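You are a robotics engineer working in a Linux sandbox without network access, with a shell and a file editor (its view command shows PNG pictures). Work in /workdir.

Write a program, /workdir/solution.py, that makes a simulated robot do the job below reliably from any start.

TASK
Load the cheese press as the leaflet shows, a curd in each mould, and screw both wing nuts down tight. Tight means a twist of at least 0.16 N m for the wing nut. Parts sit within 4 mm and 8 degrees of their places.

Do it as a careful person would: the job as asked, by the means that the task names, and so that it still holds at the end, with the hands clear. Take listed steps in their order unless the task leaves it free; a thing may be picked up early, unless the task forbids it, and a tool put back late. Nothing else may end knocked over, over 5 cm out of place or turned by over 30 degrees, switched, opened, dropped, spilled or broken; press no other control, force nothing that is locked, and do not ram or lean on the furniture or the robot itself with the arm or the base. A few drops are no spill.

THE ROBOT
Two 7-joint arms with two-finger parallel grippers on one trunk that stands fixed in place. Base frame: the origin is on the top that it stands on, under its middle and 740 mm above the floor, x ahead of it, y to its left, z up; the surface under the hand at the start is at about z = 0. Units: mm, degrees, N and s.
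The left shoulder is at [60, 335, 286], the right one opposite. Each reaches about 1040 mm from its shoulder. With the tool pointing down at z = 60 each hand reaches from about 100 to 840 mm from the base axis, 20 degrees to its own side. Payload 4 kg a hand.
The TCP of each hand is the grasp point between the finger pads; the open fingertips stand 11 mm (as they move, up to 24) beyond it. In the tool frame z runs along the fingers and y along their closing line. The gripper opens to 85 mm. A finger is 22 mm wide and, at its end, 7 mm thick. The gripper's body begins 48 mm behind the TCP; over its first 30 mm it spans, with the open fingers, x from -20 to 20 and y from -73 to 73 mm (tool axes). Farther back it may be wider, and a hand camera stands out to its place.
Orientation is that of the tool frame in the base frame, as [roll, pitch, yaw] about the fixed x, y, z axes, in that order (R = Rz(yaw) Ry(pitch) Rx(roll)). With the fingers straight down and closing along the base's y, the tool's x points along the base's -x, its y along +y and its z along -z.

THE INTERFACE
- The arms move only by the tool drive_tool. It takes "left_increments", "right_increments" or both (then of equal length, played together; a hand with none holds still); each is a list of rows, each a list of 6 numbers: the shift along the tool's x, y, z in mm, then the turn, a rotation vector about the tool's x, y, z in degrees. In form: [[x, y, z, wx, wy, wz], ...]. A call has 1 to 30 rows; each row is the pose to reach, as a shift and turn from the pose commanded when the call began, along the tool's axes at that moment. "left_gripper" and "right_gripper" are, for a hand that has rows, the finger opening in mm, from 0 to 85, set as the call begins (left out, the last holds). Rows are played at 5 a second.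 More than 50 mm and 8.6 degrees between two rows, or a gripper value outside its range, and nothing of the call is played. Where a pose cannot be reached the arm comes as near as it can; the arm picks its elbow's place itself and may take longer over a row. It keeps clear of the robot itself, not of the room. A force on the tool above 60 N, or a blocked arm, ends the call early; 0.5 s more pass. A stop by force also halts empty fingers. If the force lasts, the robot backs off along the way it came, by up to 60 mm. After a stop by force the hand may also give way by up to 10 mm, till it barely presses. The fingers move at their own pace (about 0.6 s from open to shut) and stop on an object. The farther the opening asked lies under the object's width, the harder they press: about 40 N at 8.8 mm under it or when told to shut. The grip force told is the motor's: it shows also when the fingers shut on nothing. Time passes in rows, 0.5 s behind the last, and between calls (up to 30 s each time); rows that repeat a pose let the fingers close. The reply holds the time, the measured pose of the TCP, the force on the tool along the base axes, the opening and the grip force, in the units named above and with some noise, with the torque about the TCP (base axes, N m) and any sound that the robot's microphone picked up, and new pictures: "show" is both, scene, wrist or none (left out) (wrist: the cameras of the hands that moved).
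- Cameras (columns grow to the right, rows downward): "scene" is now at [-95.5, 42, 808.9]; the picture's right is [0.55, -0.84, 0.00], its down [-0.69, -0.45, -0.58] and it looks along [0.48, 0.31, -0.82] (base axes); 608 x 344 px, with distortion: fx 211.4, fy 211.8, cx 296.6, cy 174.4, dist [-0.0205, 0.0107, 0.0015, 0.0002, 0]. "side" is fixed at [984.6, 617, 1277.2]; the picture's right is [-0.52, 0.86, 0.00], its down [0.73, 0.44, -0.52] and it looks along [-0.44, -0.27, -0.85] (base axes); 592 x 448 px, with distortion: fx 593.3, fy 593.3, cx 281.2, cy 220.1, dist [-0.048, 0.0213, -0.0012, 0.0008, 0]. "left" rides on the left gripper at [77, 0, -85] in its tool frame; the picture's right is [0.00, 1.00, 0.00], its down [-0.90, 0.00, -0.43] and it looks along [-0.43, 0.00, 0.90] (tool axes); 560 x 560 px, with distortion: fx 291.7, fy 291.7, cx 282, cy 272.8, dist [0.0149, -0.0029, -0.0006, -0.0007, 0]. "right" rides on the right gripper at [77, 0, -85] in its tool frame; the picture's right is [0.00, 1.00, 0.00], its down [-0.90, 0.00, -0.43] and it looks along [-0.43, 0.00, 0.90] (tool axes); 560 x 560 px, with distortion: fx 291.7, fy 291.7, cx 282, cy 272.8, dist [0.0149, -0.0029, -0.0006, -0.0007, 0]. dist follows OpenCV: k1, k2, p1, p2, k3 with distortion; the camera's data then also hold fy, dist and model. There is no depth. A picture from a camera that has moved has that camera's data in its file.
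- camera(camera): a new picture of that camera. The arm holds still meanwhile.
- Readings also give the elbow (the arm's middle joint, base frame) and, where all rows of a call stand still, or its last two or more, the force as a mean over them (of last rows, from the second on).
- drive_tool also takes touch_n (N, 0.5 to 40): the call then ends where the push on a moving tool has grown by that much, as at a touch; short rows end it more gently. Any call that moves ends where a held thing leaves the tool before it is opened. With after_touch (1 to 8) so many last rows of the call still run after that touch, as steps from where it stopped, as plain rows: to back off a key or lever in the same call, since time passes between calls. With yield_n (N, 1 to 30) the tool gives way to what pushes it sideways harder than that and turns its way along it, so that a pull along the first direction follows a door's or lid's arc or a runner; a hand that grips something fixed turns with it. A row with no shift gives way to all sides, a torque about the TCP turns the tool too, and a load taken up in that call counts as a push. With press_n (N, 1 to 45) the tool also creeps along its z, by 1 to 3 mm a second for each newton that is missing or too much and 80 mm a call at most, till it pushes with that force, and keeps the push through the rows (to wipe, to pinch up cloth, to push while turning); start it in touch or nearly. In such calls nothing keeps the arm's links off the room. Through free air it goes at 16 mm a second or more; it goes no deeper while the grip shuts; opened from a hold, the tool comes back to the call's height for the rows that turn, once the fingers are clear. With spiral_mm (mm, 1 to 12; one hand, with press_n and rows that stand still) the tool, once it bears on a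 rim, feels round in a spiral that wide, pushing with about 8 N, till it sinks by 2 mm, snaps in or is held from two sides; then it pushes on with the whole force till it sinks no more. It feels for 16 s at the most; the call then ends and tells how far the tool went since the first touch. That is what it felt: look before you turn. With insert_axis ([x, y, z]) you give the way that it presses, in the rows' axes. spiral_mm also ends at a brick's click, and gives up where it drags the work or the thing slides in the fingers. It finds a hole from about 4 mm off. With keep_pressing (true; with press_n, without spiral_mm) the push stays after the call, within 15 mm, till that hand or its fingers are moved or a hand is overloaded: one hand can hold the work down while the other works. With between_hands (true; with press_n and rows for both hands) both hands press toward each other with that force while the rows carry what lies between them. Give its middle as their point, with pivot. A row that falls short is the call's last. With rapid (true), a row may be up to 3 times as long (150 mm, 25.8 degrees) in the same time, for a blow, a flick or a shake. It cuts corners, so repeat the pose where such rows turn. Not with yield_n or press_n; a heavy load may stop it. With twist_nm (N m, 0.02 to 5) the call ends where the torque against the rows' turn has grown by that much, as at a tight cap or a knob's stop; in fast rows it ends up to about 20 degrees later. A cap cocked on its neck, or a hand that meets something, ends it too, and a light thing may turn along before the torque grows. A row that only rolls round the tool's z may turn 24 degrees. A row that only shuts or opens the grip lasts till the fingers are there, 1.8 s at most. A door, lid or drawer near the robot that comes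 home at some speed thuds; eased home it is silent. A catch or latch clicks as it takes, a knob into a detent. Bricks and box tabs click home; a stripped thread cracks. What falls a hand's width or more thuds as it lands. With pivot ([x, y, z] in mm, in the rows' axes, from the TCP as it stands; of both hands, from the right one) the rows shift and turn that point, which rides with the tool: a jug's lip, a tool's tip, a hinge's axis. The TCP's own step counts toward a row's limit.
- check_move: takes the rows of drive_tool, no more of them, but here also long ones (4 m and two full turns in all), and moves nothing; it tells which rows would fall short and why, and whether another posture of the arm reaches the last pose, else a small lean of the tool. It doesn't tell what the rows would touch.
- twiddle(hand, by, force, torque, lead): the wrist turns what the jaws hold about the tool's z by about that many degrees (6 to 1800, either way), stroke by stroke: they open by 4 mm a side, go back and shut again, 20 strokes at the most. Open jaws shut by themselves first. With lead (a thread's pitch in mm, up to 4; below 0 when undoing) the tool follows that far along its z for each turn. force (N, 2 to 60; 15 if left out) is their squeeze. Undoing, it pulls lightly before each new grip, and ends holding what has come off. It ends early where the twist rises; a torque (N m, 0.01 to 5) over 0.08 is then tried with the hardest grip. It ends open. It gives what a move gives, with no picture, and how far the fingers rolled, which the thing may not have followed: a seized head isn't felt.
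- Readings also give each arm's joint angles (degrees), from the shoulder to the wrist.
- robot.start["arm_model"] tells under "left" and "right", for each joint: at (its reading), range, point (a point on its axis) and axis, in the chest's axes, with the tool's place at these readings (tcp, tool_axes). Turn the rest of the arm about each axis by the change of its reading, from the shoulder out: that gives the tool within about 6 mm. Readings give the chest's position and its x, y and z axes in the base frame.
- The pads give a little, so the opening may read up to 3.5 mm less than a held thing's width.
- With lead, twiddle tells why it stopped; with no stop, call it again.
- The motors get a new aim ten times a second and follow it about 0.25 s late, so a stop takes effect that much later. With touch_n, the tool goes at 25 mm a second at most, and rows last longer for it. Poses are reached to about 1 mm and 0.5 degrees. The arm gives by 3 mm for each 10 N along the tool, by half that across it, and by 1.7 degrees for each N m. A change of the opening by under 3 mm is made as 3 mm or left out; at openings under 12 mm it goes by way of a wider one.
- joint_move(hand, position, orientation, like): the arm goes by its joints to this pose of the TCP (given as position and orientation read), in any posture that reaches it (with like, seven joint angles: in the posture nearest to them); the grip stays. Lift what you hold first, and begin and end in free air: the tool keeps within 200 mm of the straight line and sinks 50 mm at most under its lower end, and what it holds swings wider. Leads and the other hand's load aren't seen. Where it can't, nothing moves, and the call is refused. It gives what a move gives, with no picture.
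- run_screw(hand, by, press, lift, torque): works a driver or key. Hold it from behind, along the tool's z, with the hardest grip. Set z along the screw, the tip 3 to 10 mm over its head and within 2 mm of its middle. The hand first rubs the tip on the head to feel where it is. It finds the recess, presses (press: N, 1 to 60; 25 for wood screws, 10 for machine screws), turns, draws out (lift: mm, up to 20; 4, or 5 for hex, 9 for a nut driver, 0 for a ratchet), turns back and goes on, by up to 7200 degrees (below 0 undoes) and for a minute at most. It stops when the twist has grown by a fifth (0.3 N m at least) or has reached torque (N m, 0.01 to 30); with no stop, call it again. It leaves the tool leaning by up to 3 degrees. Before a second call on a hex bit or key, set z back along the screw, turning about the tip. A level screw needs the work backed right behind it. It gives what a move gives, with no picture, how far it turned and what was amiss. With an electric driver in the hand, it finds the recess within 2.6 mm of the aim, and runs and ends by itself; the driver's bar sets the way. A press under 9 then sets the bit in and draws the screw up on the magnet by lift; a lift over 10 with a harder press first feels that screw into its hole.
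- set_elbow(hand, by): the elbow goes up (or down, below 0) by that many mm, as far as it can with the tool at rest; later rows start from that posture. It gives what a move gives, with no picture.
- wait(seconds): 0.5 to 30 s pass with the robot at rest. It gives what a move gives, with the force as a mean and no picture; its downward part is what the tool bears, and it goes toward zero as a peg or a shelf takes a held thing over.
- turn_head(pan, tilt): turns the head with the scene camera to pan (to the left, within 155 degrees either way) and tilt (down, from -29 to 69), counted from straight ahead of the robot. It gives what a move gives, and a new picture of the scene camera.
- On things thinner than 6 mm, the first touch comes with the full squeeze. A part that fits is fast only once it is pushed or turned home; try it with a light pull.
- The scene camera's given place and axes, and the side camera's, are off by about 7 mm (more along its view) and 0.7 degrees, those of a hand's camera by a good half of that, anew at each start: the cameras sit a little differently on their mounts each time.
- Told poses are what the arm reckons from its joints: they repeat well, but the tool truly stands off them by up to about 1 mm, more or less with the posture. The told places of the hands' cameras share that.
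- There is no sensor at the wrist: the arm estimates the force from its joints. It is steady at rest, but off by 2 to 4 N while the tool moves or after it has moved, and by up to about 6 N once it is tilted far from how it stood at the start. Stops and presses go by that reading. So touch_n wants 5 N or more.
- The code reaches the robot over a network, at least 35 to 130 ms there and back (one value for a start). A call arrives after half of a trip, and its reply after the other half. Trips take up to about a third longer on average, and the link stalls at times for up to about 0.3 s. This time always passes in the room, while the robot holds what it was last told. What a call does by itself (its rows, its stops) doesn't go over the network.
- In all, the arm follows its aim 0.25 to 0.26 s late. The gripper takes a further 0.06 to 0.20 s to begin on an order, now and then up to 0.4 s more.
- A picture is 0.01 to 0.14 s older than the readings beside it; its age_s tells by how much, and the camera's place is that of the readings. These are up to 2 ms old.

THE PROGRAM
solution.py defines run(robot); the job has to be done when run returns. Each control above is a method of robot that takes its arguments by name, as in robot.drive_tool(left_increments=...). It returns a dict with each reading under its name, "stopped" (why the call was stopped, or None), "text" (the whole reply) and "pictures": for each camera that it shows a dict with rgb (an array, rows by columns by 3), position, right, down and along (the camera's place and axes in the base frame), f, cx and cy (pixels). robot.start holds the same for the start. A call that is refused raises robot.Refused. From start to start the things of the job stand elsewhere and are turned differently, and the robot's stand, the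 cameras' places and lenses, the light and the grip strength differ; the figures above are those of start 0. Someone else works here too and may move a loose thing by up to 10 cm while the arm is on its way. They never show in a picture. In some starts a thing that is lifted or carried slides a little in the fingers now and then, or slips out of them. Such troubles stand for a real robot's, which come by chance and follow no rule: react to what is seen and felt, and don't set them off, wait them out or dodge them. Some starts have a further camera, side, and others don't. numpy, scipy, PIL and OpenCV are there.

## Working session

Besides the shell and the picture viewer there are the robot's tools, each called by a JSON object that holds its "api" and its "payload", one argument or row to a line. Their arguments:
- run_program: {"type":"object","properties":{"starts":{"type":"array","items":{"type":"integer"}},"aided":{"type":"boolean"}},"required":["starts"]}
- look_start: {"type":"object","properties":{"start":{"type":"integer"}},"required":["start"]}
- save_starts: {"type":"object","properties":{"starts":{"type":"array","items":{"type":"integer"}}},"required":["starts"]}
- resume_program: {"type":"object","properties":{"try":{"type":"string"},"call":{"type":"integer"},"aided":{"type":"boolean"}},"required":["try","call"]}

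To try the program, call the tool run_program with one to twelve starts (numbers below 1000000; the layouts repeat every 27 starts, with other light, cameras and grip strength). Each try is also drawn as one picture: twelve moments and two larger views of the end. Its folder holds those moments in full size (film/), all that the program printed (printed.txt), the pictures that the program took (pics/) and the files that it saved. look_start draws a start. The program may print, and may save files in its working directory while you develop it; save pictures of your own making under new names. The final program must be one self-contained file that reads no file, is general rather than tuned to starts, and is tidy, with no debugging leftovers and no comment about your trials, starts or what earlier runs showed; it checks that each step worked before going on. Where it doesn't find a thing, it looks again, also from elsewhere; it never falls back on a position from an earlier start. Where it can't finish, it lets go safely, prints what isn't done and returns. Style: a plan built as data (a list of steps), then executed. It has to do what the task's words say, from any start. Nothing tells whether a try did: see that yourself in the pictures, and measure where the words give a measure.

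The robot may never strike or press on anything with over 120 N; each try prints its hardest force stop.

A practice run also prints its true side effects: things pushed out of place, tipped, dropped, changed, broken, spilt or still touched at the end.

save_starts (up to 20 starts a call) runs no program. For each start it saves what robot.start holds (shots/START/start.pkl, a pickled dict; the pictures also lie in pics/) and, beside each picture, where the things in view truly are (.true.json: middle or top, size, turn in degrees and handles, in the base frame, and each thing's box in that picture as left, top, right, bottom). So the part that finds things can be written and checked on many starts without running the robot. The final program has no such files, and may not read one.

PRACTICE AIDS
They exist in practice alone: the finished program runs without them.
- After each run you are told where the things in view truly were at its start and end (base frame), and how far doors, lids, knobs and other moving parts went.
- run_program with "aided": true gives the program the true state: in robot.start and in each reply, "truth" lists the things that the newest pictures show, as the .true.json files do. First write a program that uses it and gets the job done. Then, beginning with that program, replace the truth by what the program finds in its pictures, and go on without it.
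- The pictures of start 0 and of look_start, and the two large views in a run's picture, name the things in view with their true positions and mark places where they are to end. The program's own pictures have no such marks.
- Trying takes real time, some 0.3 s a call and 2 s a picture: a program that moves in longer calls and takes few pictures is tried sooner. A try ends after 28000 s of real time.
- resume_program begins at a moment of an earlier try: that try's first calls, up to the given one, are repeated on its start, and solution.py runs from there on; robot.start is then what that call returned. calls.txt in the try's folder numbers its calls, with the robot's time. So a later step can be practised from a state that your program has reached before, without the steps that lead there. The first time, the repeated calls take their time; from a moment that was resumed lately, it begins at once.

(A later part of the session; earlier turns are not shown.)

```bash
cd /workdir && sed -n 300,600p src/f_plan.py
```

```text
        able = np.flatnonzero(np.isfinite(cost))
        if len(able):
            cost[able[self.room(arm, poses[able], hold.width, ignore_pads=[part]) < 0]] = np.inf
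        return [replace(grasp, opening=hold.width + 7 if i in tight else opening,
                        cost=grasp.cost + cost[i] + (heading_and_lean(grasp.pose)[1] / 40) ** 2)
                for i, grasp in enumerate(grasps) if np.isfinite(cost[i])]

    def seat(self, step):
        """The pose that the step's part is to take."""
        under = self.scene.placed[step.onto].pose
        return pose_of(carry(under, [step.x, 0, step.z]), turn(bearing(under[:3, 0]) * UP))

    def seatings(self, step, grasp, part):
        """The tool poses that set the held part at its place, with their costs, the best first."""
        if abs(grasp.lean) > grasp.hold.lean:
            return []
        arm, seat = grasp.arm, shifted(self.seat(step), step.fall * UP)
        yaws = np.arange(0, 360, 180 if step.kind in (TRAY, BAR) else 10)
        poses = np.array([seat @ pose_of(rotation=turn(yaw * UP)) @ inverse(grasp.held) for yaw in yaws])
        cost = self.rate(arm, poses, grasp.release, np.r_[0, np.arange(8, step.over, 16), step.over], ignore=[part])
        if step.screw:
            cost += [0 if np.isfinite(c) and self.can_turn(arm, pose, START_TURN) else np.inf for pose, c in zip(poses, cost)]
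        cost += (grasp.lean / 35) ** 2
        return [(cost[i], poses[i]) for i in np.argsort(cost) if np.isfinite(cost[i])]

    def aimed(self, step, grasp, like):
        """The tool pose nearest to a planned one that sets the part, as it is held now, at its place."""
        seat = shifted(self.seat(step), step.fall * UP)
        yaw = bearing((like @ grasp.held)[:3, 0]) - bearing(seat[:3, 0])
        if step.kind in (TRAY, BAR):
            yaw = 180 * round(yaw / 180)
        return seat @ pose_of(rotation=turn(yaw * UP)) @ inverse(grasp.held)

    def can_turn(self, arm, pose, by):
        """Whether the hand can turn this far clockwise from the pose, within the wrist's range."""
        turned = np.array([pose @ pose_of(rotation=turn(angle * UP)) for angle in np.linspace(0, by, 13)])
        return arm.ease(turned).min() > 0 and self.room(arm, turned, CLEAR_OF_WINGS, self.scene.of(NUT)).min() > 0

    def turning_start(self, place, first):
        """An arm that can work a nut at this place, and the heading at which its strokes begin."""
        for arm in sorted(self.arms, key=lambda arm: arm is not first):
            start = bearing(place - arm.shoulder) + 140
            if self.can_turn(arm, tool_pose(place, start), 280):
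                return arm, start
        raise Trouble("no arm can turn the nut")

    def headroom(self, arm, pose, opening, most):
        """How far the hand can go straight up from the pose, up to the given height."""
        lifts = np.linspace(0, max(most, 0), 13)
        poses = shifted(pose, lifts[:, None] * UP)
        room, ease = self.room(arm, poses, opening), arm.ease(poses)
        free = (room > min(0, room[0]) - 1) & (ease > min(3, ease[0]) - 1)
        return lifts[np.cumprod(free).sum() - 1]

    def viewpoints(self, point, first, height):
        """Arms and tool poses at this height whose cameras look at the point, the handiest first."""
        options = []
        for arm in self.arms:
            poses = np.array([tool_pose(np.zeros(3), heading, lean) for heading in range(0, 360, 20) for lean in (0, 20, 45)])
            camera, along = poses[:, :3, :3] @ CAMERA[0], poses[:, :3, :3] @ CAMERA[1]
            poses[:, :3, 3] = point - camera + along * ((height + camera[:, 2] - point[2]) / along[:, 2])[:, None]
            for pose, cost in zip(poses, self.rate(arm, poses, 85, (-15, 0, 15))):
                if np.isfinite(cost):
                    options.append((cost + self.travel(arm, arm.aim, pose) + (arm is not first), arm, pose))
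        return [option[1:] for option in sorted(options, key=lambda option: option[0])]

    def direct(self, step, part, arms=None, leans=LEANS):
        """The best way to take the part straight to its place, or None."""
        best = None
        for arm in arms or self.arms:
            known = {}
            for grasp in sorted(self.grasps(arm, part, leans), key=lambda grasp: grasp.cost):
                if best and grasp.cost > best.cost:
                    break
                key = (round(grasp.lean), *np.round(inverse(grasp.held)[:2, 3] if part.kind in (TRAY, BAR) else []))
                if key not in known:
                    known[key] = self.seatings(step, grasp, part)
                if known[key]:
                    cost, goal = min(((cost + self.travel(arm, grasp.pose, goal), goal) for cost, goal in known[key]),
                                     key=lambda option: option[0])
                    best = cheapest([best, Carry(grasp, goal, grasp.cost + cost, True)])
        return best

    def travel(self, arm, start, end):
        a, b = arm.polar(start), arm.polar(end)
        return np.linalg.norm(end[:2, 3] - start[:2, 3]) / 800 + abs(a[3] - b[3]) / 500

    def free_spots(self, part):
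        """Places on the bare table with room for the part and a hand."""
        x, y = np.meshgrid(np.arange(150, 900, 30), np.arange(-750, 750, 30))
        spots = np.r_[np.c_[x.ravel(), y.ravel(), np.full(x.size, 4)], [[*part.middle[:2], 4]]]
        gaps = self.elbow_room(spots, part) - min(part.kind.radius, 50)
        return spots[gaps > 25, :2], gaps[gaps > 25]

    def elbow_room(self, points, part):
        """How far points just over the table lie from other things and from a strip along its edge."""
        gaps = [thing.distance(points, 150.0) for thing in self.scene.besides(part)]
        return np.min([*gaps, self.scene.on_table(points) - 45], axis=0)

    def settings(self, grasp, part, spot, lying=False):
        """The tool poses that set the held part down at a spot, upright or lying, with their costs."""
        arm, options = grasp.arm, []
        headings = np.arange(0, 360, 15)
        for left in {0, 0 if lying else SELF_RIGHTING.get(part.kind, 0)}:
            lean = np.sign(grasp.lean) * (abs(grasp.lean) - 90 * lying - left)
            if abs(grasp.held[1, 2]) > 0.7:
                lean = heading_and_lean(grasp.pose)[1]
            if abs(lean) > 70 or (left and abs(grasp.lean) < 50):
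                continue
            poses = np.array([tool_pose(np.zeros(3), heading, lean) for heading in headings])
            corners = carry(poses[0] @ grasp.held, part.kind.corners)
            fall = max(0, corners[:, 2].min() - hand_over_table(poses[0], grasp.release))
            if fall > (10 if part.kind in SELF_RIGHTING else 0.5):
                continue
            middles = (poses @ grasp.held)[:, :3] @ np.r_[part.kind.middle, 1]
            poses = shifted(poses, np.c_[spot - middles[:, :2], np.full(len(poses), fall - corners[:, 2].min())])
            cost = self.rate(arm, poses, grasp.release, (0, 8, 20, 38, HOVER), ignore=[part])
            outline = part.kind.edges[::5, 0]
            footprints = np.array([carry(pose @ grasp.held, outline) * [1, 1, 0] + 4 * UP for pose in poses])
            cost[self.elbow_room(footprints.reshape(-1, 3), part).reshape(len(poses), -1).min(1) < 15] = np.inf
            cost += left / 10 + fall / 4 + (lean / 60) ** 2 + np.array([self.travel(arm, grasp.pose, pose) for pose in poses])
            options += [(c, pose) for c, pose in zip(cost, poses) if np.isfinite(c)]
        return sorted(options, key=lambda option: option[0])

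    def landing(self, grasp, part_pose):
        """The tool pose that gives the part this pose as it is held now, raised where the hand needs that."""
        pose = part_pose @ inverse(grasp.held)
        return shifted(pose, max(0, -hand_over_table(pose, grasp.hold.width)) * UP)

    def anywhere(self, grasp):
        """A tool pose that sets the held part down near by, standing or lying."""
        here = replace(grasp, pose=grasp.arm.aim)
        part = Thing(grasp.part.kind, here.pose @ grasp.held)
        for spot in self.handy_spots(part.middle[:2], part, grasp.arm, grasp.arm, 12):
            for lying in (False, True):
                for _, goal in self.settings(here, part, spot, lying)[:1]:
                    return goal
        raise Trouble("there is no place to set the part down")

    def handy_spots(self, toward, part, giver, taker, count):
        """A few free spots, well apart, that are easy to reach for both arms and lie on the part's way."""
        spots, gaps = self.free_spots(part)
        reach = [np.linalg.norm(spots - arm.shoulder[:2], axis=1) for arm in (giver, taker)]
        way = np.linalg.norm(spots - part.middle[:2], axis=1) + np.linalg.norm(spots - toward, axis=1)
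        effort = (way / 800 + np.maximum(0, 70 - gaps) / 30 + np.maximum(0, np.abs(reach[1] - 470) - 130) / 40
                  + np.maximum(0, np.abs(reach[0] - 520) - 170) / 60)
        chosen = []
        for spot in spots[np.argsort(effort)]:
            if len(chosen) < count and all(np.linalg.norm(spot - other) > 70 for other in chosen):
                chosen.append(spot)
        return chosen

    def takers(self, step, part):
        """The arms that could fit the part once they held it upright."""
        model, spot = Thing(part.kind, np.eye(4)), UPRIGHT_HOLDS[part.kind].spots[0]
        return [arm for arm in self.arms
                if any(self.seatings(step, self.grasp_at(arm, model, 0, lean, spot), part) for lean in (0, 24))]

    def by_table(self, step, part):
        """The best way to stand the part on the table so that it can go to its place from there, or None."""
        best, takers = None, self.takers(step, part)
        for arm in self.arms:
            grasps = sorted(self.grasps(arm, part), key=lambda grasp: -grasp.cost)
            grasps = {round(grasp.lean / 10): grasp for grasp in grasps if abs(grasp.lean) < 70 + SELF_RIGHTING.get(part.kind, 0)}
            grasps = sorted(grasps.values(), key=lambda grasp: grasp.cost + max(0, abs(grasp.lean) - 55) / 8)[:3]
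            for taker in takers if grasps else ():
                for number, spot in enumerate(self.handy_spots(self.seat(step)[:2, 3], part, arm, taker, 8)):
                    if not best or number < 2:
                        best = cheapest([best, *(self.stopover(step, part, grasp, spot, taker) for grasp in grasps)])
        return best

    def stopover(self, step, part, grasp, spot, taker):
        for cost, goal in self.settings(grasp, part, spot)[:8 if part.kind.period else 1]:
            with supposing(part, part.kind.resting(UPRIGHT, *spot, bearing((goal @ grasp.held)[:3, 0]))):
                onward = self.direct(step, part, [taker], (0,) if step.screw else (0, 24))
            if onward:
                return Carry(grasp, goal, 2 + grasp.cost + cost + onward.cost, False)
        return None

    def aside(self, step, part):
        """The best way to lay the part on its side where it is easy to stand up, or None."""
        best = None
        for arm in self.arms:
            grasps = sorted(self.grasps(arm, part) + self.end_grasps(arm, part), key=lambda grasp: grasp.cost)
            for grasp in grasps[:3]:
                for number, spot in enumerate(self.handy_spots(self.seat(step)[:2, 3], part, arm, arm, 8)):
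                    if best and number > 1:
                        break
                    for cost, goal in self.settings(grasp, part, spot, lying=True)[::2]:
                        if not best or 5 + grasp.cost + cost < best.cost:
                            with supposing(part, goal @ grasp.held):
                                onward = [next_grasp.cost + cost for taker in self.arms
                                          for next_grasp in self.grasps(taker, part, (-35, 35)) if abs(next_grasp.lean) < 60
                                          for cost, _ in self.settings(next_grasp, part, spot)[:1]]
                            best = cheapest([best, onward and Carry(grasp, goal, 4 + grasp.cost + cost + min(onward), False)])
        return best

    def choose(self, step, parts):
        """What to do next with one of these parts, or None."""
        for _ in range(6):
            best = None
            for way, good_enough in ((self.direct, 5), (self.by_table, 11), (self.aside, np.inf)):
                best = cheapest([best, *(way(step, part) for part in parts)])
                if best and best.cost < good_enough:
                    break
            if not best or self.passable(step, best):
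                return best
        return None

    def passable(self, step, option):
        """Whether the arm gets to the grasp and on from there. If not, these poses are shunned from now on."""
        grasp, arm = option.grasp, option.grasp.arm
        try:
            self.route(arm, arm.parking, shifted(grasp.pose, HOVER * UP), grasp.opening)
            self.route(arm, shifted(grasp.pose, LIFT * UP), shifted(option.goal, (step.over if option.final else LIFT) * UP),
                       grasp.hold.width, grasp.load, [grasp.part])
            return True
        except Trouble:
            self.shun(arm, grasp.pose)
            self.shun(arm, option.goal)
            return False

    def route(self, arm, start, end, opening, load=None, ignore=()):
        """Poses from start to end: straight up, round the shoulder no higher than is needed, and straight down."""
        tops = [thing.corners[:, 2].max() for thing in self.scene.loose(TRAY, BAR, *SMALL_PARTS) if thing not in ignore]
        hanging = 25 if load is None else -(carry(start @ load.pose, load.kind.corners)[:, 2].min() - start[2, 3])
        floor = min(max(tops, default=25), 75) + 12 + hanging
        middle = (start[:3, 3] + end[:3, 3]) / 2
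        sidesteps = [[shifted(end, 150 * level(way))] for way in range(0, 360, 45)]
        sidesteps += [[shifted(start, 150 * level(way))] for way in range(0, 360, 90)]
        detours = [[arm.from_polar([radius, bearing(middle - arm.shoulder), middle[2], twist, 0])]
                   for radius in (430, 300, 600) for twist in (0, 90, -90)]
        detours += [[shifted(start, 150 * level(a)), shifted(end, 170 * level(b))]
                    for a in range(0, 360, 90) for b in range(0, 360, 60)]
        best, least = None, np.inf
        for number, stops in enumerate([[]] + sidesteps + detours):
            if best is not None and number > len(sidesteps) + 1:
                break
            corners = [start, *stops, end]
            way = np.array([start] + [pose for a, b in zip(corners, corners[1:]) for pose in arm.arc(a, b, 24, 7.6)])
            way[:, 2, 3] = floor if load is not None else np.maximum(floor, np.linspace(start[2, 3], end[2, 3], len(way)))
            if len(way) > least:
                continue
            poses = self.lifted(arm, way, start, end, opening, load, ignore)
            if poses is not None:
                cost = len(way) + np.maximum(0, poses[:, 2, 3] - way[0, 2, 3]).sum() / (60 if load is not None else 400)
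                if cost < least:
                    best, least = poses, cost
                if not stops and (load is None or poses[:, 2, 3].max() < max(floor, end[2, 3]) + 45):
                    break
        if best is None:
            raise Trouble("there is no free way for the arm")
        return list(best)

    def lifted(self, arm, way, start, end, opening, load, ignore):
        """The way, raised over what stands in it and joined to its start and end, or None."""
        margin, heights, waiting = 8 if load is not None else 14, np.full(len(way), np.nan), np.arange(len(way))
        for lift in np.arange(0, 330, 15):
            poses = shifted(way[waiting], lift * UP)
            free = arm.ease(poses) > 0
            if free.any():
                free[free] = self.room(arm, poses[free], opening, ignore, load, margin=margin) > 0
            heights[waiting[free]], waiting = poses[free, 2, 3], waiting[~free]
            if not len(waiting):
                break
        else:
            return None
        heights = np.lib.stride_tricks.sliding_window_view(np.pad(heights, 1, "edge"), 3).max(1)
        way = shifted(way, (heights - way[:, 2, 3])[:, None] * UP)
        ends = [start, *way, end]
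        poses = np.array([pose for a, b in zip(ends, ends[1:]) for pose in straight(a, b, 30, 8.3)])
        room = self.room(arm, np.r_[poses, [start]], opening, ignore, load)
        return poses if arm.ease(poses).min() > min(0, arm.ease(start)) - 2 and room.min() > min(0, room[-1]) - 1 else None
```

```bash
cd /workdir && cat src/g_bench.py src/h_job.py
```

```text
# ---------------------------------------------------------------- travelling, looking and searching

# Wrist radius, azimuth toward the other arm, twist and lean of the views from which the table is surveyed.
SURVEY = [(380, -35, 0, 0), (400, -30, -70, 15), (470, -30, 0, 25), (470, -4, 0, 25), (470, 22, 0, 25),
          (560, 0, 0, 40), (560, 25, 0, 40), (450, 48, 0, 25), (380, 68, 0, 0), (400, 35, 110, 0),
          (380, 38, 0, 0), (400, 35, -100, 0), (380, 0, 0, 0)]
SURVEY_HEIGHT, SEARCH_HEIGHT = 315.0, 265.0


class Bench:
    """The arms and cameras at the table. One arm works at a time, while the other is parked."""

    def __init__(self, robot):
        self.link = Link(robot)
        self.arms = [Arm(self.link, side) for side in ("left", "right")]
        self.eyes = {"left": Eye(3, 0.4), "right": Eye(3, 0.4), "scene": Eye(7, 0.7)}
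        self.scene = Scene([arm.shoulder for arm in self.arms])
        self.planner = Planner(self.scene, self.arms)
        self.working = self.arms[0]
        self.grasp = None

    def look(self):
        """A new view from the working hand."""
        arm = self.working
        view = View(self.link.call("camera", camera=arm.side)["pictures"][arm.side], self.eyes[arm.side], arm.pose)
        if self.grasp:
            view.load = [Thing(self.grasp.part.kind, arm.pose @ self.grasp.held)]
        return view

    def travel(self, arm, goal, opening=None):
        """Takes the hand to the goal by a free way, with what it holds."""
        if arm is not self.working:
            self.park()
            self.working = arm
        grasp = self.grasp
        opening = grasp.hold.width if grasp else opening or arm.opening
        poses = self.planner.route(arm, arm.aim, goal, opening, grasp and grasp.load)
        if not grasp and (arm.strain() > 30 or not arm.would_reach(poses)) and goal is not arm.parking:
            self.park()
            poses = self.planner.route(arm, arm.aim, goal, opening)
        if not arm.would_reach(poses):
            self.planner.shun(arm, goal)
            raise Trouble(f"the {arm.side} arm cannot follow its way")
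        arm.follow(poses, None if grasp else opening)

    def rise(self, height):
        """Lifts the working hand straight up toward this height, as far as there is room."""
        arm = self.working
        lift = self.planner.headroom(arm, arm.aim, arm.opening, height - arm.aim[2, 3])
        if lift > 0:
            arm.move(shifted(arm.aim, lift * UP), 25)

    def park(self):
        """Takes the working arm out of the way and restores its posture."""
        arm = self.working
        if np.linalg.norm(arm.aim[:3, 3] - arm.parking[:3, 3]) > 10:
            try:
                arm.follow(self.planner.route(arm, arm.aim, arm.parking, arm.opening))
            except Trouble:
                arm.play(straight(arm.aim, shifted(arm.aim, max(0, SURVEY_HEIGHT - arm.aim[2, 3]) * UP), 25), touch_n=12)
                if arm.aim[2, 3] < SEARCH_HEIGHT:
                    raise
                arm.swing_to(arm.parking)
        if arm.strain() > 12:
            arm.swing_to(arm.parking)

    def round_of_views(self, twist=0.0):
        """Views from high over the whole table, as far as it is seen to reach."""
        views = []
        for arm in self.arms:
            self.park()
            self.working, first = arm, len(views)
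            for radius, azimuth, turned, lean in SURVEY:
                pose = arm.from_polar([radius, -arm.mirror * azimuth, SURVEY_HEIGHT, -arm.mirror * (turned + twist), lean])
                if len(views) > first:
                    chart = Chart(views, *TABLE_BOUNDS, self.scene.robot, cell=10)
                    if chart.at(chart.inside_table(), pose[:3, 3]) < -40:
                        continue
                if self.planner.room(arm, pose, 85) > 0:
                    arm.play(arm.arc(arm.aim, pose), 85, rest=2)
                    views.append(self.look())
            arm.play(arm.arc(arm.aim, arm.parking))
        return views

    def survey(self):
        """Finds the press and all its parts."""
        for arm in self.arms:
            arm.move(shifted(arm.aim, max(0, 370 - arm.aim[2, 3]) * UP))
            arm.swing_to(arm.parking)
        views = [View(self.link.call("turn_head", pan=0, tilt=60)["pictures"]["scene"], self.eyes["scene"])]
        for twist in (0, 35):
            views += self.round_of_views(twist)
            self.scene.take_stock(views, self.eyes.values())
            if not self.scene.missing():
                break
        if not self.scene.of(BASE):
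            raise Trouble("the press base was not found")
        self.scene.placed["base"] = self.scene.of(BASE)[0]

    def views_of(self, point, count):
        """Views of a place from different sides."""
        views = []
        for arm, pose in self.planner.viewpoints(point, self.working, SEARCH_HEIGHT):
            if len(views) < count and all(np.linalg.norm(view.tool[:2, 3] - pose[:2, 3]) > 110 for view in views):
                with suppress(Trouble):
                    self.travel(arm, pose, 85)
                    views.append(self.look())
        return views

    def find(self, kind, around, instead=None):
        """Looks for a thing, first round a place and then ever farther."""
        self.rise(SEARCH_HEIGHT)
        views = []
        for stage, (radius, least) in enumerate([(160, 0.35), (330, 0.3), (900, 0.25), (900, LEAST_MERIT)]):
            if stage == 0:
                views += self.views_of(around, 3)
            elif stage == 1:
                places = around * [1, 1, 0] + 170 * level(np.arange(0, 360, 72))
                views += [view for place in places[self.scene.on_table(places) > 0] for view in self.views_of(place, 1)]
            else:
                views += self.round_of_views(35 * (stage - 2))
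            found = self.scene.search(kind, views, around, radius, instead)
            if found and merit(found) > least:
                return found
        raise Trouble(f"the {kind.name} was not found")

    def track_down(self, thing):
        """Finds a thing that is no longer where it was."""
        print(f"looking for the {thing.kind.name}")
        self.scene.relocate(thing, self.find(thing.kind, thing.middle, thing).pose)


# ---------------------------------------------------------------- handling the parts

ATTEMPTS = 7
FIRST_LOOK = 120.0
TRIES = [(0, 0), (0, 0), (1.3, 0), (-1.3, 0), (0, 1.3), (0, -1.3), (2.6, 0), (-2.6, 0)]
TIGHT = 0.45


class Job(Bench):
    """Carries out the steps of a plan."""

    def carry_out(self, plan):
        self.survey()
        attempts = dict.fromkeys(plan, 0)
        while pending := [step for step in plan if step.name not in self.scene.placed]:
            step = pending[0]
            attempts[step] += 1
            if attempts[step] > ATTEMPTS:
                raise Trouble(f"the {step.name} could not be fitted")
            try:
                self.advance(step)
            except Trouble as trouble:
                print(f"{step.name}: {trouble}")
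                self.recover()
        for step in plan:
            if step.screw and step is not plan[-1]:
                self.run_down(step)
        self.park()

    def advance(self, step):
        """Takes a part to its place, or to a spot on the table from which it can be taken there."""
        if len(self.scene.of(step.kind)) < step.kind.count:
            self.scene.things.append(self.find(step.kind, self.last_seen))
        option = self.planner.choose(step, self.scene.loose(step.kind))
        if not option:
            self.planner.shunned.clear()
            for part in self.scene.loose(step.kind):
                self.track_down(part)
            raise Trouble("no way was found to take it")
        self.pick(option.grasp)
        if not option.final:
            return self.set_down(option.goal)
        part = self.grasp.part
        self.insert(step, option.goal)
        self.verify(step, part)
        if step.screw:
            self.run_down(step)
        print(f"{step.name}: done")

    @property
    def last_seen(self):
        return self.working.aim[:3, 3] * [1, 1, 0]

    def recover(self):
        """Gets the working hand empty and free after a trouble."""
        arm = self.working
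        if self.grasp and self.holding():
            try:
                return self.set_down(self.planner.anywhere(self.grasp))
            except Dropped:
                pass
        if self.grasp:
            grasp, self.grasp = self.grasp, None
            arm.grip(grasp.release)
            self.link.call("wait", seconds=2)

    def holding(self):
        arm, hold = self.working, self.grasp.hold
        return arm.reading("grasp_force") > 1 and max(hold.shut - 0.3, 1.2) < arm.width < hold.width + 4

    def lower(self, goal, touch=7.0):
        """Goes down to the goal, feeling its way. Returns how far over it something stopped the hand."""
        arm, height = self.working, np.inf
        while height - arm.aim[2, 3] > 1.5:
            height = arm.aim[2, 3]
            stopped = arm.play(straight(arm.aim, goal, 5), touch_n=touch)
            if stopped and "left the tool" in stopped:
                raise Dropped("it slipped out of the fingers")
            if not stopped or arm.aim[2, 3] < goal[2, 3] + 1:
                break
        return arm.aim[2, 3] - goal[2, 3]

    def pick(self, grasp):
        """Looks at the part from close by, grips it and lifts it."""
        arm, part, views = grasp.arm, grasp.part, []
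        high = self.planner.headroom(arm, grasp.pose, grasp.opening, FIRST_LOOK)
        self.travel(arm, shifted(grasp.pose, max(high, HOVER) * UP), grasp.opening)
        for lift in (None, HOVER):
            if lift:
                arm.move(shifted(grasp.pose, lift * UP), 25)
            views.append(self.look())
            before = part.pose
            if not self.scene.refine(part, views[-1:], (8, 5, 3, 2)):
                part.pose = before
                self.track_down(part)
                raise Trouble("it was not where it had been")
            self.scene.refine(part, views)
            grasp = grasp.following(before)
        arm.move(shifted(grasp.pose, grasp.depth * UP), 15)
        arm.settle()
        if self.lower(grasp.pose) > 2.5:
            self.planner.shun(arm, grasp.pose)
            arm.move(shifted(arm.aim, HOVER * UP), 15)
            raise Trouble("the fingers met something on their way down")
        arm.settle()
        arm.grip(grasp.hold.shut)
        if part.kind is CURD and arm.reading("grasp_force") < 2.6:
            arm.grip(grasp.hold.shut + 4)
            arm.grip(grasp.hold.shut - 1.3)
        self.grasp = grasp
        if not self.holding():
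            self.grasp = None
            self.planner.shun(arm, grasp.pose)
            arm.grip(grasp.opening)
            arm.move(shifted(arm.aim, HOVER * UP), 15)
            raise Trouble("the fingers did not get hold of it")
        self.scene.things.remove(part)
        self.reference = self.look()
        arm.move(shifted(arm.aim, LIFT * UP), 10)

    def check_hold(self):
        """Sees how the part sits between the fingers now. Returns the view."""
        if not self.holding():
            raise Dropped("it slipped out of the fingers")
        view, load = self.look(), self.grasp.load
        close = view.from_tool()
        fit([load], [close], (), (4, 0.3, 4, 0.7, 6, 0.7), (10, 7, 4, 3, 2))
        if load.score > 3:
            self.grasp.held = load.pose
            view.load = [Thing(load.kind, view.tool @ load.pose)]
        return view

    def let_go(self, lift):
        """Opens the fingers, notes where the part was left and goes straight up."""
        arm, grasp = self.working, self.grasp
        grasp.part.pose = arm.pose @ grasp.held
        self.scene.things.append(grasp.part)
        self.grasp = None
        arm.grip(grasp.release)
        arm.move(shifted(arm.aim, lift * UP), 12)

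    def set_down(self, goal):
        """Sets the held part on the table."""
        arm, grasp = self.working, self.grasp
        landing = goal @ grasp.held
        self.travel(arm, shifted(goal, LIFT * UP))
        self.check_hold()
        goal = self.planner.landing(grasp, landing)
        arm.move(shifted(goal, 10 * UP), 10)
        self.lower(goal)
        self.let_go(HOVER)
        part = grasp.part
        if part.tilt < 50:
            part.pose = part.kind.resting(UPRIGHT, *part.middle[:2], bearing(part.pose[:3, 0]))

    def check_press(self, step, view):
        """Fits the press to the view, and then what the part goes onto."""
        scene = self.scene
        for thing in dict.fromkeys([scene.placed["base"], scene.placed[step.onto]]):
            seen = replace(thing)
            fit([seen], [view], scene.besides(thing), (3, 3, 0.01, 0.01, 0.01, 1.5), (5, 3, 2, 2))
            if seen.score > 0.35:
                scene.relocate(thing, seen.pose)

    def insert(self, step, goal):
        """Brings the held part over its place, lowers it there and lets go."""
        arm, grasp = self.working, self.grasp
        self.travel(arm, shifted(goal, step.over * UP))
        self.check_press(step, self.check_hold())
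        close = (step.entry - step.fall + 7) * UP
        for ahead, sideways in TRIES:
            arm.move(shifted(self.planner.aimed(step, grasp, goal), close), 10)
            self.check_press(step, self.check_hold())
            goal = self.planner.aimed(step, grasp, goal)
            heading = heading_and_lean(goal)[0]
            goal = shifted(goal, ahead * level(heading) + sideways * level(heading + 90))
            arm.move(shifted(goal, close), 10)
            arm.settle()
            if self.start_thread(goal) if step.screw else self.lower(goal) < step.give:
                self.check_hold()
                return self.let_go(step.over + 15)
            arm.move(shifted(goal, close), 10)
        raise Trouble("it would not go in")

    def verify(self, step, part):
        """Checks in a picture that the part sits at its place."""
        seat = self.planner.seat(step)
        part.pose = pose_of(seat[:3, 3], turn(bearing(part.pose[:3, 0]) * UP))
        view = self.look()
        fit([part], [view], self.scene.besides(part), (3, 3, 0.01, 0.01, 0.01, 10), (5, 3, 2, 2))
        self.scene.placed[step.name] = part

    def start_thread(self, goal):
        """Sets the nut on the rod, gives it most of a turn and tries it with a light pull."""
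        arm = self.working
        self.lower(shifted(goal, -4 * UP), 5)
        axis = (arm.aim @ self.grasp.held)[:3, 3]
        turns = np.arange(7.5, START_TURN + 1, 7.5)
        arm.follow([nudged(arm.aim, axis, np.r_[np.zeros(5), -angle]) for angle in turns], press_n=5)
        pulls = []
        for lift in (1.5, 3.0):
            arm.follow([shifted(arm.aim, lift * UP)], rest=3)
            pulls.append(-arm.reading("ft_force")[2])
        if pulls[1] - pulls[0] > 3.5:
            arm.follow([shifted(arm.aim, -3 * UP)])
            return True
        arm.follow([nudged(arm.aim, axis, np.r_[np.zeros(5), angle]) for angle in turns])
        return False

    def run_down(self, step):
        """Screws the nut down stroke by stroke, with the fingers astride its hub, and tightens it."""
        nut = self.scene.placed[step.name]
        place = np.r_[nut.pose[:2, 3], self.planner.seat(step)[2, 3] + 1 + fingertip(STRADDLE)]
        arm, start = self.planner.turning_start(place, self.working)
        if arm is not self.working or np.linalg.norm(arm.aim[:2, 3] - place[:2]) > 10:
            self.travel(arm, shifted(tool_pose(place, bearing(nut.pose[:3, 0])), 40 * UP), CLEAR_OF_WINGS)
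        arm.grip(CLEAR_OF_WINGS)
        heading = heading_and_lean(arm.aim)[0]
        arm.move(tool_pose(place, heading), 10)
        at = wrap(start - 140 - heading) + 140
        wings = (start - bearing(nut.pose[:3, 0]) + 10) % 180
        for stroke in range(18):
            arm.roll(wings - at, 22)
            arm.grip(STRADDLE)
            if arm.roll(STROKE - wings, 20 if stroke < 6 else 8, twist_nm=0.35) and self.tighten(start):
                break
            at = wrap(start - 140 - heading_and_lean(arm.aim)[0]) + 140
            arm.grip(CLEAR_OF_WINGS)
            arm.aim = tool_pose(place, start - at)
            wings = max(0, (at - 28 + 10) % 180 - 10)
        else:
            raise Trouble("the nut does not come tight")
        arm.roll(-10, 5)
        nut.pose = pose_of(np.r_[place[:2], 209], turn((heading_and_lean(arm.aim)[0] + 28) * UP))
        arm.grip(CLEAR_OF_WINGS)
        arm.move(shifted(arm.aim, 45 * UP), 15)

    def tighten(self, start):
        """Turns on in small steps till the twist at rest says that the nut is tight."""
        arm = self.working
        for _ in range(12):
            if arm.reading("wrist_torque")[2] > TIGHT:
                return True
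            arm.roll(2.5, 2.5, rest=3)
        return False

    def give_up(self):
        """Leaves the table with empty hands."""
        with suppress(Trouble):
            self.recover()
        with suppress(Trouble):
            self.working.grip(85)
            self.park()


def run(robot):
    job = Job(robot)
    try:
        job.carry_out(PLAN)
    except Trouble as trouble:
        job.give_up()
        undone = [step.name for step in PLAN if step.name not in job.scene.placed]
        print(f"Stopped: {trouble}. Not done: {', '.join(undone) or 'the last check of the nuts'}.")
    else:
        print("The press is loaded and both wing nuts are tight.")
```

```bash
cd /workdir && cat hook.py st.py build.sh dev.py; ls shots/0/pics
```

```text
import pickle, sys, time, traceback
np.set_printoptions(suppress=True, precision=1, linewidth=220)
_N={'cheese follower':FOLLOWER,'cheese mould':MOULD,'cheese press base':BASE,'coil spring':SPRING,'fresh curd':CURD,'leaflet':LEAFLET,'pressing bar':BAR,'thick washer':WASHER,'whey tray':TRAY,'wing nut':NUT,'slate board':SLATE,'peg board':PEG_BOARD}
class _D: calls=0; pics=0; truth=[]; states=[]; job=None; f=None; t=0
def _log(*a):
    if _D.f is None: _D.f=open('log.txt','w')
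    _D.f.write(f'[{_D.calls} p{_D.pics} {_D.t:.0f}s] '+' '.join(f'{x:.2f}' if isinstance(x,float) else str(x) for x in a)+'\n'); _D.f.flush()
_print=print
def print(*a):
    _log('PRINT',*a)
    if not str(a[0]).endswith(': done'): _print(*a)
_call=Link.call
def _c(self,name,**k):
    r=_call(self,name,**k); _D.calls+=1; _D.t=r.get('time',_D.t)
    if r.get('pictures'): _D.pics+=1; _D.truth=r.get('truth',[])
    if r.get('stopped'): _log('  stop',r['stopped'][:70],'z',[r[s+'_position'][2] for s in('left','right')])
    if name=='check_move' and 'fall short' in r['text']: _log('  check',r['text'][:300])
    pass
    for key in r:
        if 'sound' in key or 'heard' in key: _log('  sound',r[key])
    return r
Link.call=_c
def _err(th):
    c=[t for t in _D.truth if _N[t['name']] is th.kind]
    if not c: return ''
    t=min(c,key=lambda t:np.linalg.norm(th.middle-t['centre']))
    m=th.middle if th.kind is not BASE else np.r_[th.middle[:2],t['centre'][2]]
    return f"err {m-t['centre']} ttilt {t['tilt']}"+(f" dyaw {(bearing(th.pose[:3,0])-t['yaw']+45)%90-45:.1f}" if th.kind.period else '')
_look=Bench.look
def _l(self):
    v=_look(self); sc=self.scene; names={id(t):n for n,t in sc.placed.items()}; fr=sys._getframe(1); st=[]
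    while fr: st.append(fr.f_code.co_name); fr=fr.f_back
    _D.states.append(dict(call=_D.calls,pic=_D.pics,by=[s for s in st if s[0] not in'_<'][:3],side=self.working.side,tool=v.tool,mount=v.eye.mount.copy(),tints=None,
        things=[(t.kind.name,t.pose.copy(),names.get(id(t))) for t in sc.things],held=self.grasp and (self.grasp.part.kind.name,self.grasp.held.copy()),truth=_D.truth,step=getattr(_D,'step',None)))
    pickle.dump(_D.states,open('states.pkl','wb')) if _D.pics%25==0 else 0
    return v
Bench.look=_l
def _wrap(cls,name,before=None,after=None):
    f=getattr(cls,name)
    def _g(self,*a,**k):
        b=before(self,*a,**k) if before else None
        r=f(self,*a,**k)
        if after: after(self,r,b,*a,**k)
        return r
    setattr(cls,name,_g)
def _adv(s,step): _D.step=step.name; _log('=====',step.name)
_wrap(Job,'advance',_adv)
_wrap(Bench,'survey',None,lambda s,r,b:_log('survey',len(s.scene.things),[k.name for k in s.scene.missing()],[e.mount[:3,3] for e in s.eyes.values()]))
_wrap(Planner,'choose',None,lambda s,r,b,*a:r and _log('plan',r.grasp.arm.side,r.grasp.part.middle,'tilt',round(r.grasp.part.tilt),'hl',np.array(heading_and_lean(r.grasp.pose)),'final' if r.final else r.goal[:3,3],'hl',np.array(heading_and_lean(r.goal)),float(r.cost)))
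_wrap(Scene,'refine',lambda s,t,*a:t.middle,lambda s,r,b,t,v,*a:_D.states and _D.states[-1]['by'][0]=='pick' and len(a)>0 and _log(' refine',t.kind.name,float(t.score),t.middle-b,'tilt',float(t.tilt),_err(t)))
_wrap(Job,'pick',None,lambda s,r,b,*a:_log(' picked w',s.working.width,'F',s.working.reading('grasp_force'),'strain',float(s.working.strain())))
_fit=fit
def fit(things,*a,**k):
    _fit(things,*a,**k); _D.score=[t.score for t in things]
_wrap(Job,'check_hold',lambda s:s.grasp.held.copy(),lambda s,r,b:_log(' hold',float(_D.score[0]),'d',carry(s.grasp.held,s.grasp.part.kind.middle)-carry(b,s.grasp.part.kind.middle),'rot',Rotation.from_matrix(s.grasp.held[:3,:3]@b[:3,:3].T).as_rotvec(degrees=True),'w',s.working.width,_err(r.load[0])))
_wrap(Job,'check_press',lambda s,step,v:[s.scene.placed[n].middle for n in('base',step.onto)],lambda s,r,b,step,v:_log(' press',*[f"{n} {_D.score[0] if n==step.onto else 0:.2f} d {(s.scene.placed[n].middle-m)[:2]} {_err(s.scene.placed[n])}" for n,m in dict(zip(('base',step.onto),b)).items()]))
_wrap(Job,'lower',None,lambda s,r,b,*a,**k:_log(' lower',float(r),'F',s.working.reading('ft_force')))
_wrap(Job,'verify',None,lambda s,r,b,step,p:_log(' verify',float(p.score),p.pose[:3,3]-s.planner.seat(step)[:3,3],_err(p)))
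_wrap(Job,'start_thread',None,lambda s,r,b,*a:_log(' thread',r,s.working.pose[:3,3],s.working.reading('ft_force')))
_wrap(Arm,'roll',None,lambda s,r,b,by,*a,**k:(by>0) and _log(' roll',float(by),'Tz',s.reading('wrist_torque')[2],'w',s.width,'q7',s.reading('joint angles')[6],s.reading('ft_force')))
_wrap(Arm,'play',None,lambda s,r,b,p,*a,**k:k.get('rest')==3 and len(p)==1 and _log('  rest',s.pose[:3,3],s.reading('ft_force')))
_wrap(Scene,'search',None,lambda s,r,b,kind,v,around,radius,*a:_log(' search',kind.name,len(v),radius,r and (r.middle,round(r.tilt),round(r.score,2),round(r.look,2),_err(r))))
_run=run
def run(robot):
    t0=time.process_time()
    try: _run(robot)
    except Exception: _log(traceback.format_exc()); _print(traceback.format_exc()[-600:])
    finally:
        pickle.dump(_D.states,open('states.pkl','wb')); _log('END cpu',time.process_time()-t0)
from dev import *
import pickle
KINDS={k.name:k for k in NAMES.values()}
class Run:
    def __init__(s,run):
        s.run='runs/'+run if '/' not in run else run
        s.S=pickle.load(open(s.run+'/states.pkl','rb'))
        s.files=[f for f in sorted(glob.glob(s.run+'/pics/*.png'),key=lambda f:int(f.split('/')[-1].split('_')[0])) if not f.split('/')[-1].startswith('000')]
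        s.eyes=new_eyes(); s.by={x['pic']:x for x in s.S}
        n=[x['pic'] for x in s.S if x['by'][0]=='round_of_views'][:26:2]
        for p in n: s.view(p)
    def view(s,pic):
        x=s.by[pic]; f=s.files[pic-1]; assert x['side'] in f,(f,x['side'])
        eye=s.eyes[x['side']]; eye.mount=x['mount'].copy(); v=View(picture(f),eye,x['tool']); v.x=x
        if x['held']: v.load=[Thing(KINDS[x['held'][0]],x['tool']@x['held'][1])]
        return v
    def scene(s,pic):
        sc=Scene([np.array([60,335,286.]),np.array([60,-335,286.])])
        for k,p,n in s.by[pic]['things']:
            t=Thing(KINDS[k],p.copy()); sc.things.append(t)
            if n: sc.placed[n]=t
        return sc
    def true(s,pic,thing):
        c=[t for t in s.by[pic]['truth'] if NAMES[t['name']] is thing.kind]
        return min(c,key=lambda t:np.linalg.norm(thing.middle-t['centre'])) if c else None
def overlay(v,things,others,centre,half,size=560,reach=3):
    uv,l=v.project(centre); sc=size/(2*half)
    im=cv2.resize(v.rgb[...,::-1].copy(),None,fx=sc,fy=sc,interpolation=cv2.INTER_CUBIC)
    for t in things:
        tr=trace(t,v,[o for o in [*things,*others] if o is not t],reach)
        if tr is None: continue
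        for (u,w),o,s in zip(v.project(tr[0])[0],tr[2],tr[3]):
            c=(128,128,128) if s<.3 else (0,255,0) if abs(o)<.7 else (0,0,255) if o>0 else (255,0,0)
            cv2.circle(im,(int(((u+.5)*sc-.5)*8),int(((w+.5)*sc-.5)*8)),10,c,-1,shift=3)
    return cv2.getRectSubPix(im,(size,size),tuple(map(float,(uv+.5)*sc-.5)))
#!/bin/sh
# build.sh [extra files]: concatenates the sources into solution.py
cd /workdir && cat src/*.py "$@" > solution.py
import glob,json,sys,time,types,numpy as np,cv2
np.set_printoptions(suppress=True,precision=2,linewidth=200)
src=''.join(open(f).read() for f in sorted(glob.glob('/workdir/src/*.py')))
open('/tmp/sol_dev.py','w').write(src); sys.path.insert(0,'/tmp')
from sol_dev import *
import sol_dev as S
from cam import hcat,vcat
NAMES={'cheese follower':FOLLOWER,'cheese mould':MOULD,'cheese press base':BASE,'coil spring':SPRING,'fresh curd':CURD,'leaflet':LEAFLET,'pressing bar':BAR,'thick washer':WASHER,'whey tray':TRAY,'wing nut':NUT,'slate board':SLATE,'peg board':PEG_BOARD}
def picture(f):
    d=json.load(open(f.replace('.png','.json'))); d['rgb']=cv2.imread(f)[...,::-1]; return d
def new_eyes(): return {'left':Eye(3,.4),'right':Eye(3,.4),'scene':Eye(7,.7)}
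def load(run,eyes=None,first=1,last=10**6):
    eyes=eyes or new_eyes(); V=[]
    for f in sorted(glob.glob(f'{run}/pics/*.png'),key=lambda f:int(f.split('/')[-1].split('_')[0])):
        n,c=f.split('/')[-1][:-4].split('_')
        if first<=int(n)<=last and c in eyes:
            v=View(picture(f),eyes[c],np.eye(4) if c!='scene' else None); v.file=f; v.cam=c; v.n=int(n); V.append(v)
    return eyes,V
def truth(run):
    out=[]
    for t in json.load(open(run+'/survey.json'))['truth']:
        k=NAMES[t['name']]; R=turn([90,0,0]) if k is NUT else ON_SIDE if t['tilt']==90 else UPRIGHT
        th=Thing(k,k.resting(R,*t['centre'][:2],t['yaw'],t['foot_top_z'][0])); th.t=t; out.append(th)
    return out
def draw(view,things,scale=1,col=(0,255,0),reach=None):
    im=cv2.resize(view.rgb[...,::-1].copy(),None,fx=scale,fy=scale,interpolation=cv2.INTER_CUBIC)
    for t in things:
        tr=trace(t,view,[o for o in things if o is not t],reach or 2)
        if tr is None: continue
        for (u,v),o,s in zip(view.project(tr[0])[0],tr[2],tr[3]):
            c=col if (s>.5 and abs(o)<1.2) else (0,0,255)
            cv2.circle(im,(int(((u+.5)*scale-.5)*8),int(((v+.5)*scale-.5)*8)),4 if scale>1 else 1,c,-1,shift=3)
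    return im
def crop(view,things,thing,size=250,half=None):
    uv,l=view.project(thing.middle); h=half or max(20,int(thing.kind.radius*1.3*view.lens[0,0]/l[2])); s=size/(2*h)
    return cv2.getRectSubPix(draw(view,things,s),(size,size),tuple(map(float,(uv+.5)*s-.5)))
000_left.json
000_left.png
000_left.true.json
000_right.json
000_right.png
000_right.true.json
000_scene.json
000_scene.png
000_scene.true.json
000_side.json
000_side.png
000_side.true.json
```

```bash
cd /workdir && awk '/===== bar/,/===== first spring/' runs/021_start7/log.txt | cut -c1-230 | head -70; cat runs/021_start7/printed.txt | head -20
```

```text
[377 p86 489s] ===== bar
[377 p86 489s] plan right [ 804.9 -232.5   10. ] tilt 0 hl [74.5 12. ] final hl [15.6 12. ] 2.66
[381 p87 494s]  refine pressing bar 0.79 [-0.1 -1.  -0. ] tilt 0.00 err [ 0.8 -0.4  0. ] ttilt 0 dyaw 0.4
[383 p88 495s]  refine pressing bar 0.79 [ 0.1  0.1 -0. ] tilt 0.00 err [ 0.9 -0.3  0. ] ttilt 0 dyaw 0.4
[386 p88 499s]  lower 0.00 F [2.0, 0.5, -0.5]
[392 p89 504s]  picked w 36.00 F 19.70 strain 26.05
[395 p90 510s]  hold 0.01 d [0. 0. 0.] rot [0. 0. 0.] w 36.00 err [  7.7   1.8 -18. ] ttilt 44 dyaw -0.3
[395 p90 510s]  press base 0.15 d [0. 0.] err [ 0.3 -0.3  0. ] ttilt 0 dyaw -0.4
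[397 p91 512s]  hold 0.05 d [0. 0. 0.] rot [0. 0. 0.] w 36.00 err [  7.5   1.6 -18. ] ttilt 44 dyaw -0.3
[397 p91 512s]  press base 0.17 d [0. 0.] err [ 0.3 -0.3  0. ] ttilt 0 dyaw -0.4
[402 p91 516s]   stop stopped in row 4 (right hand): the force on the tool changed by as muc z [347.3, 245.0]
[403 p91 518s]   stop stopped in row 3 (right hand): the force on the tool changed by as muc z [347.3, 244.6]
[403 p91 518s]  lower 75.07 F [2.1, 0.1, -0.1]
[406 p92 519s]  hold 0.01 d [0. 0. 0.] rot [0. 0. 0.] w 36.00 err [  7.6   1.8 -19.2] ttilt 46 dyaw 0.5
[406 p92 519s]  press base 0.15 d [0. 0.] err [ 0.3 -0.3  0. ] ttilt 0 dyaw -0.4
[410 p92 526s]  lower 0.00 F [-0.6, -1.2, 1.9]
[411 p93 526s]  hold 0.02 d [0. 0. 0.] rot [0. 0. 0.] w 36.00 err [  8.    2.4 -18.9] ttilt 46 dyaw 0.5
[414 p94 530s]  verify 0.15 [-0.9 -0.2  0. ] err [  7.5  -0.5 -19. ] ttilt 46 dyaw -2.5
[414 p94 530s] PRINT bar: done
[414 p94 530s] ===== first spring
looking for the mould
first mould: it was not where it had been
second mould: it would not go in
second curd: the fingers did not get hold of it
looking for the wing nut
second wing nut: it was not where it had been
second wing nut: it lies otherwise than was thought
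The press is loaded and both wing nuts are tight.
```

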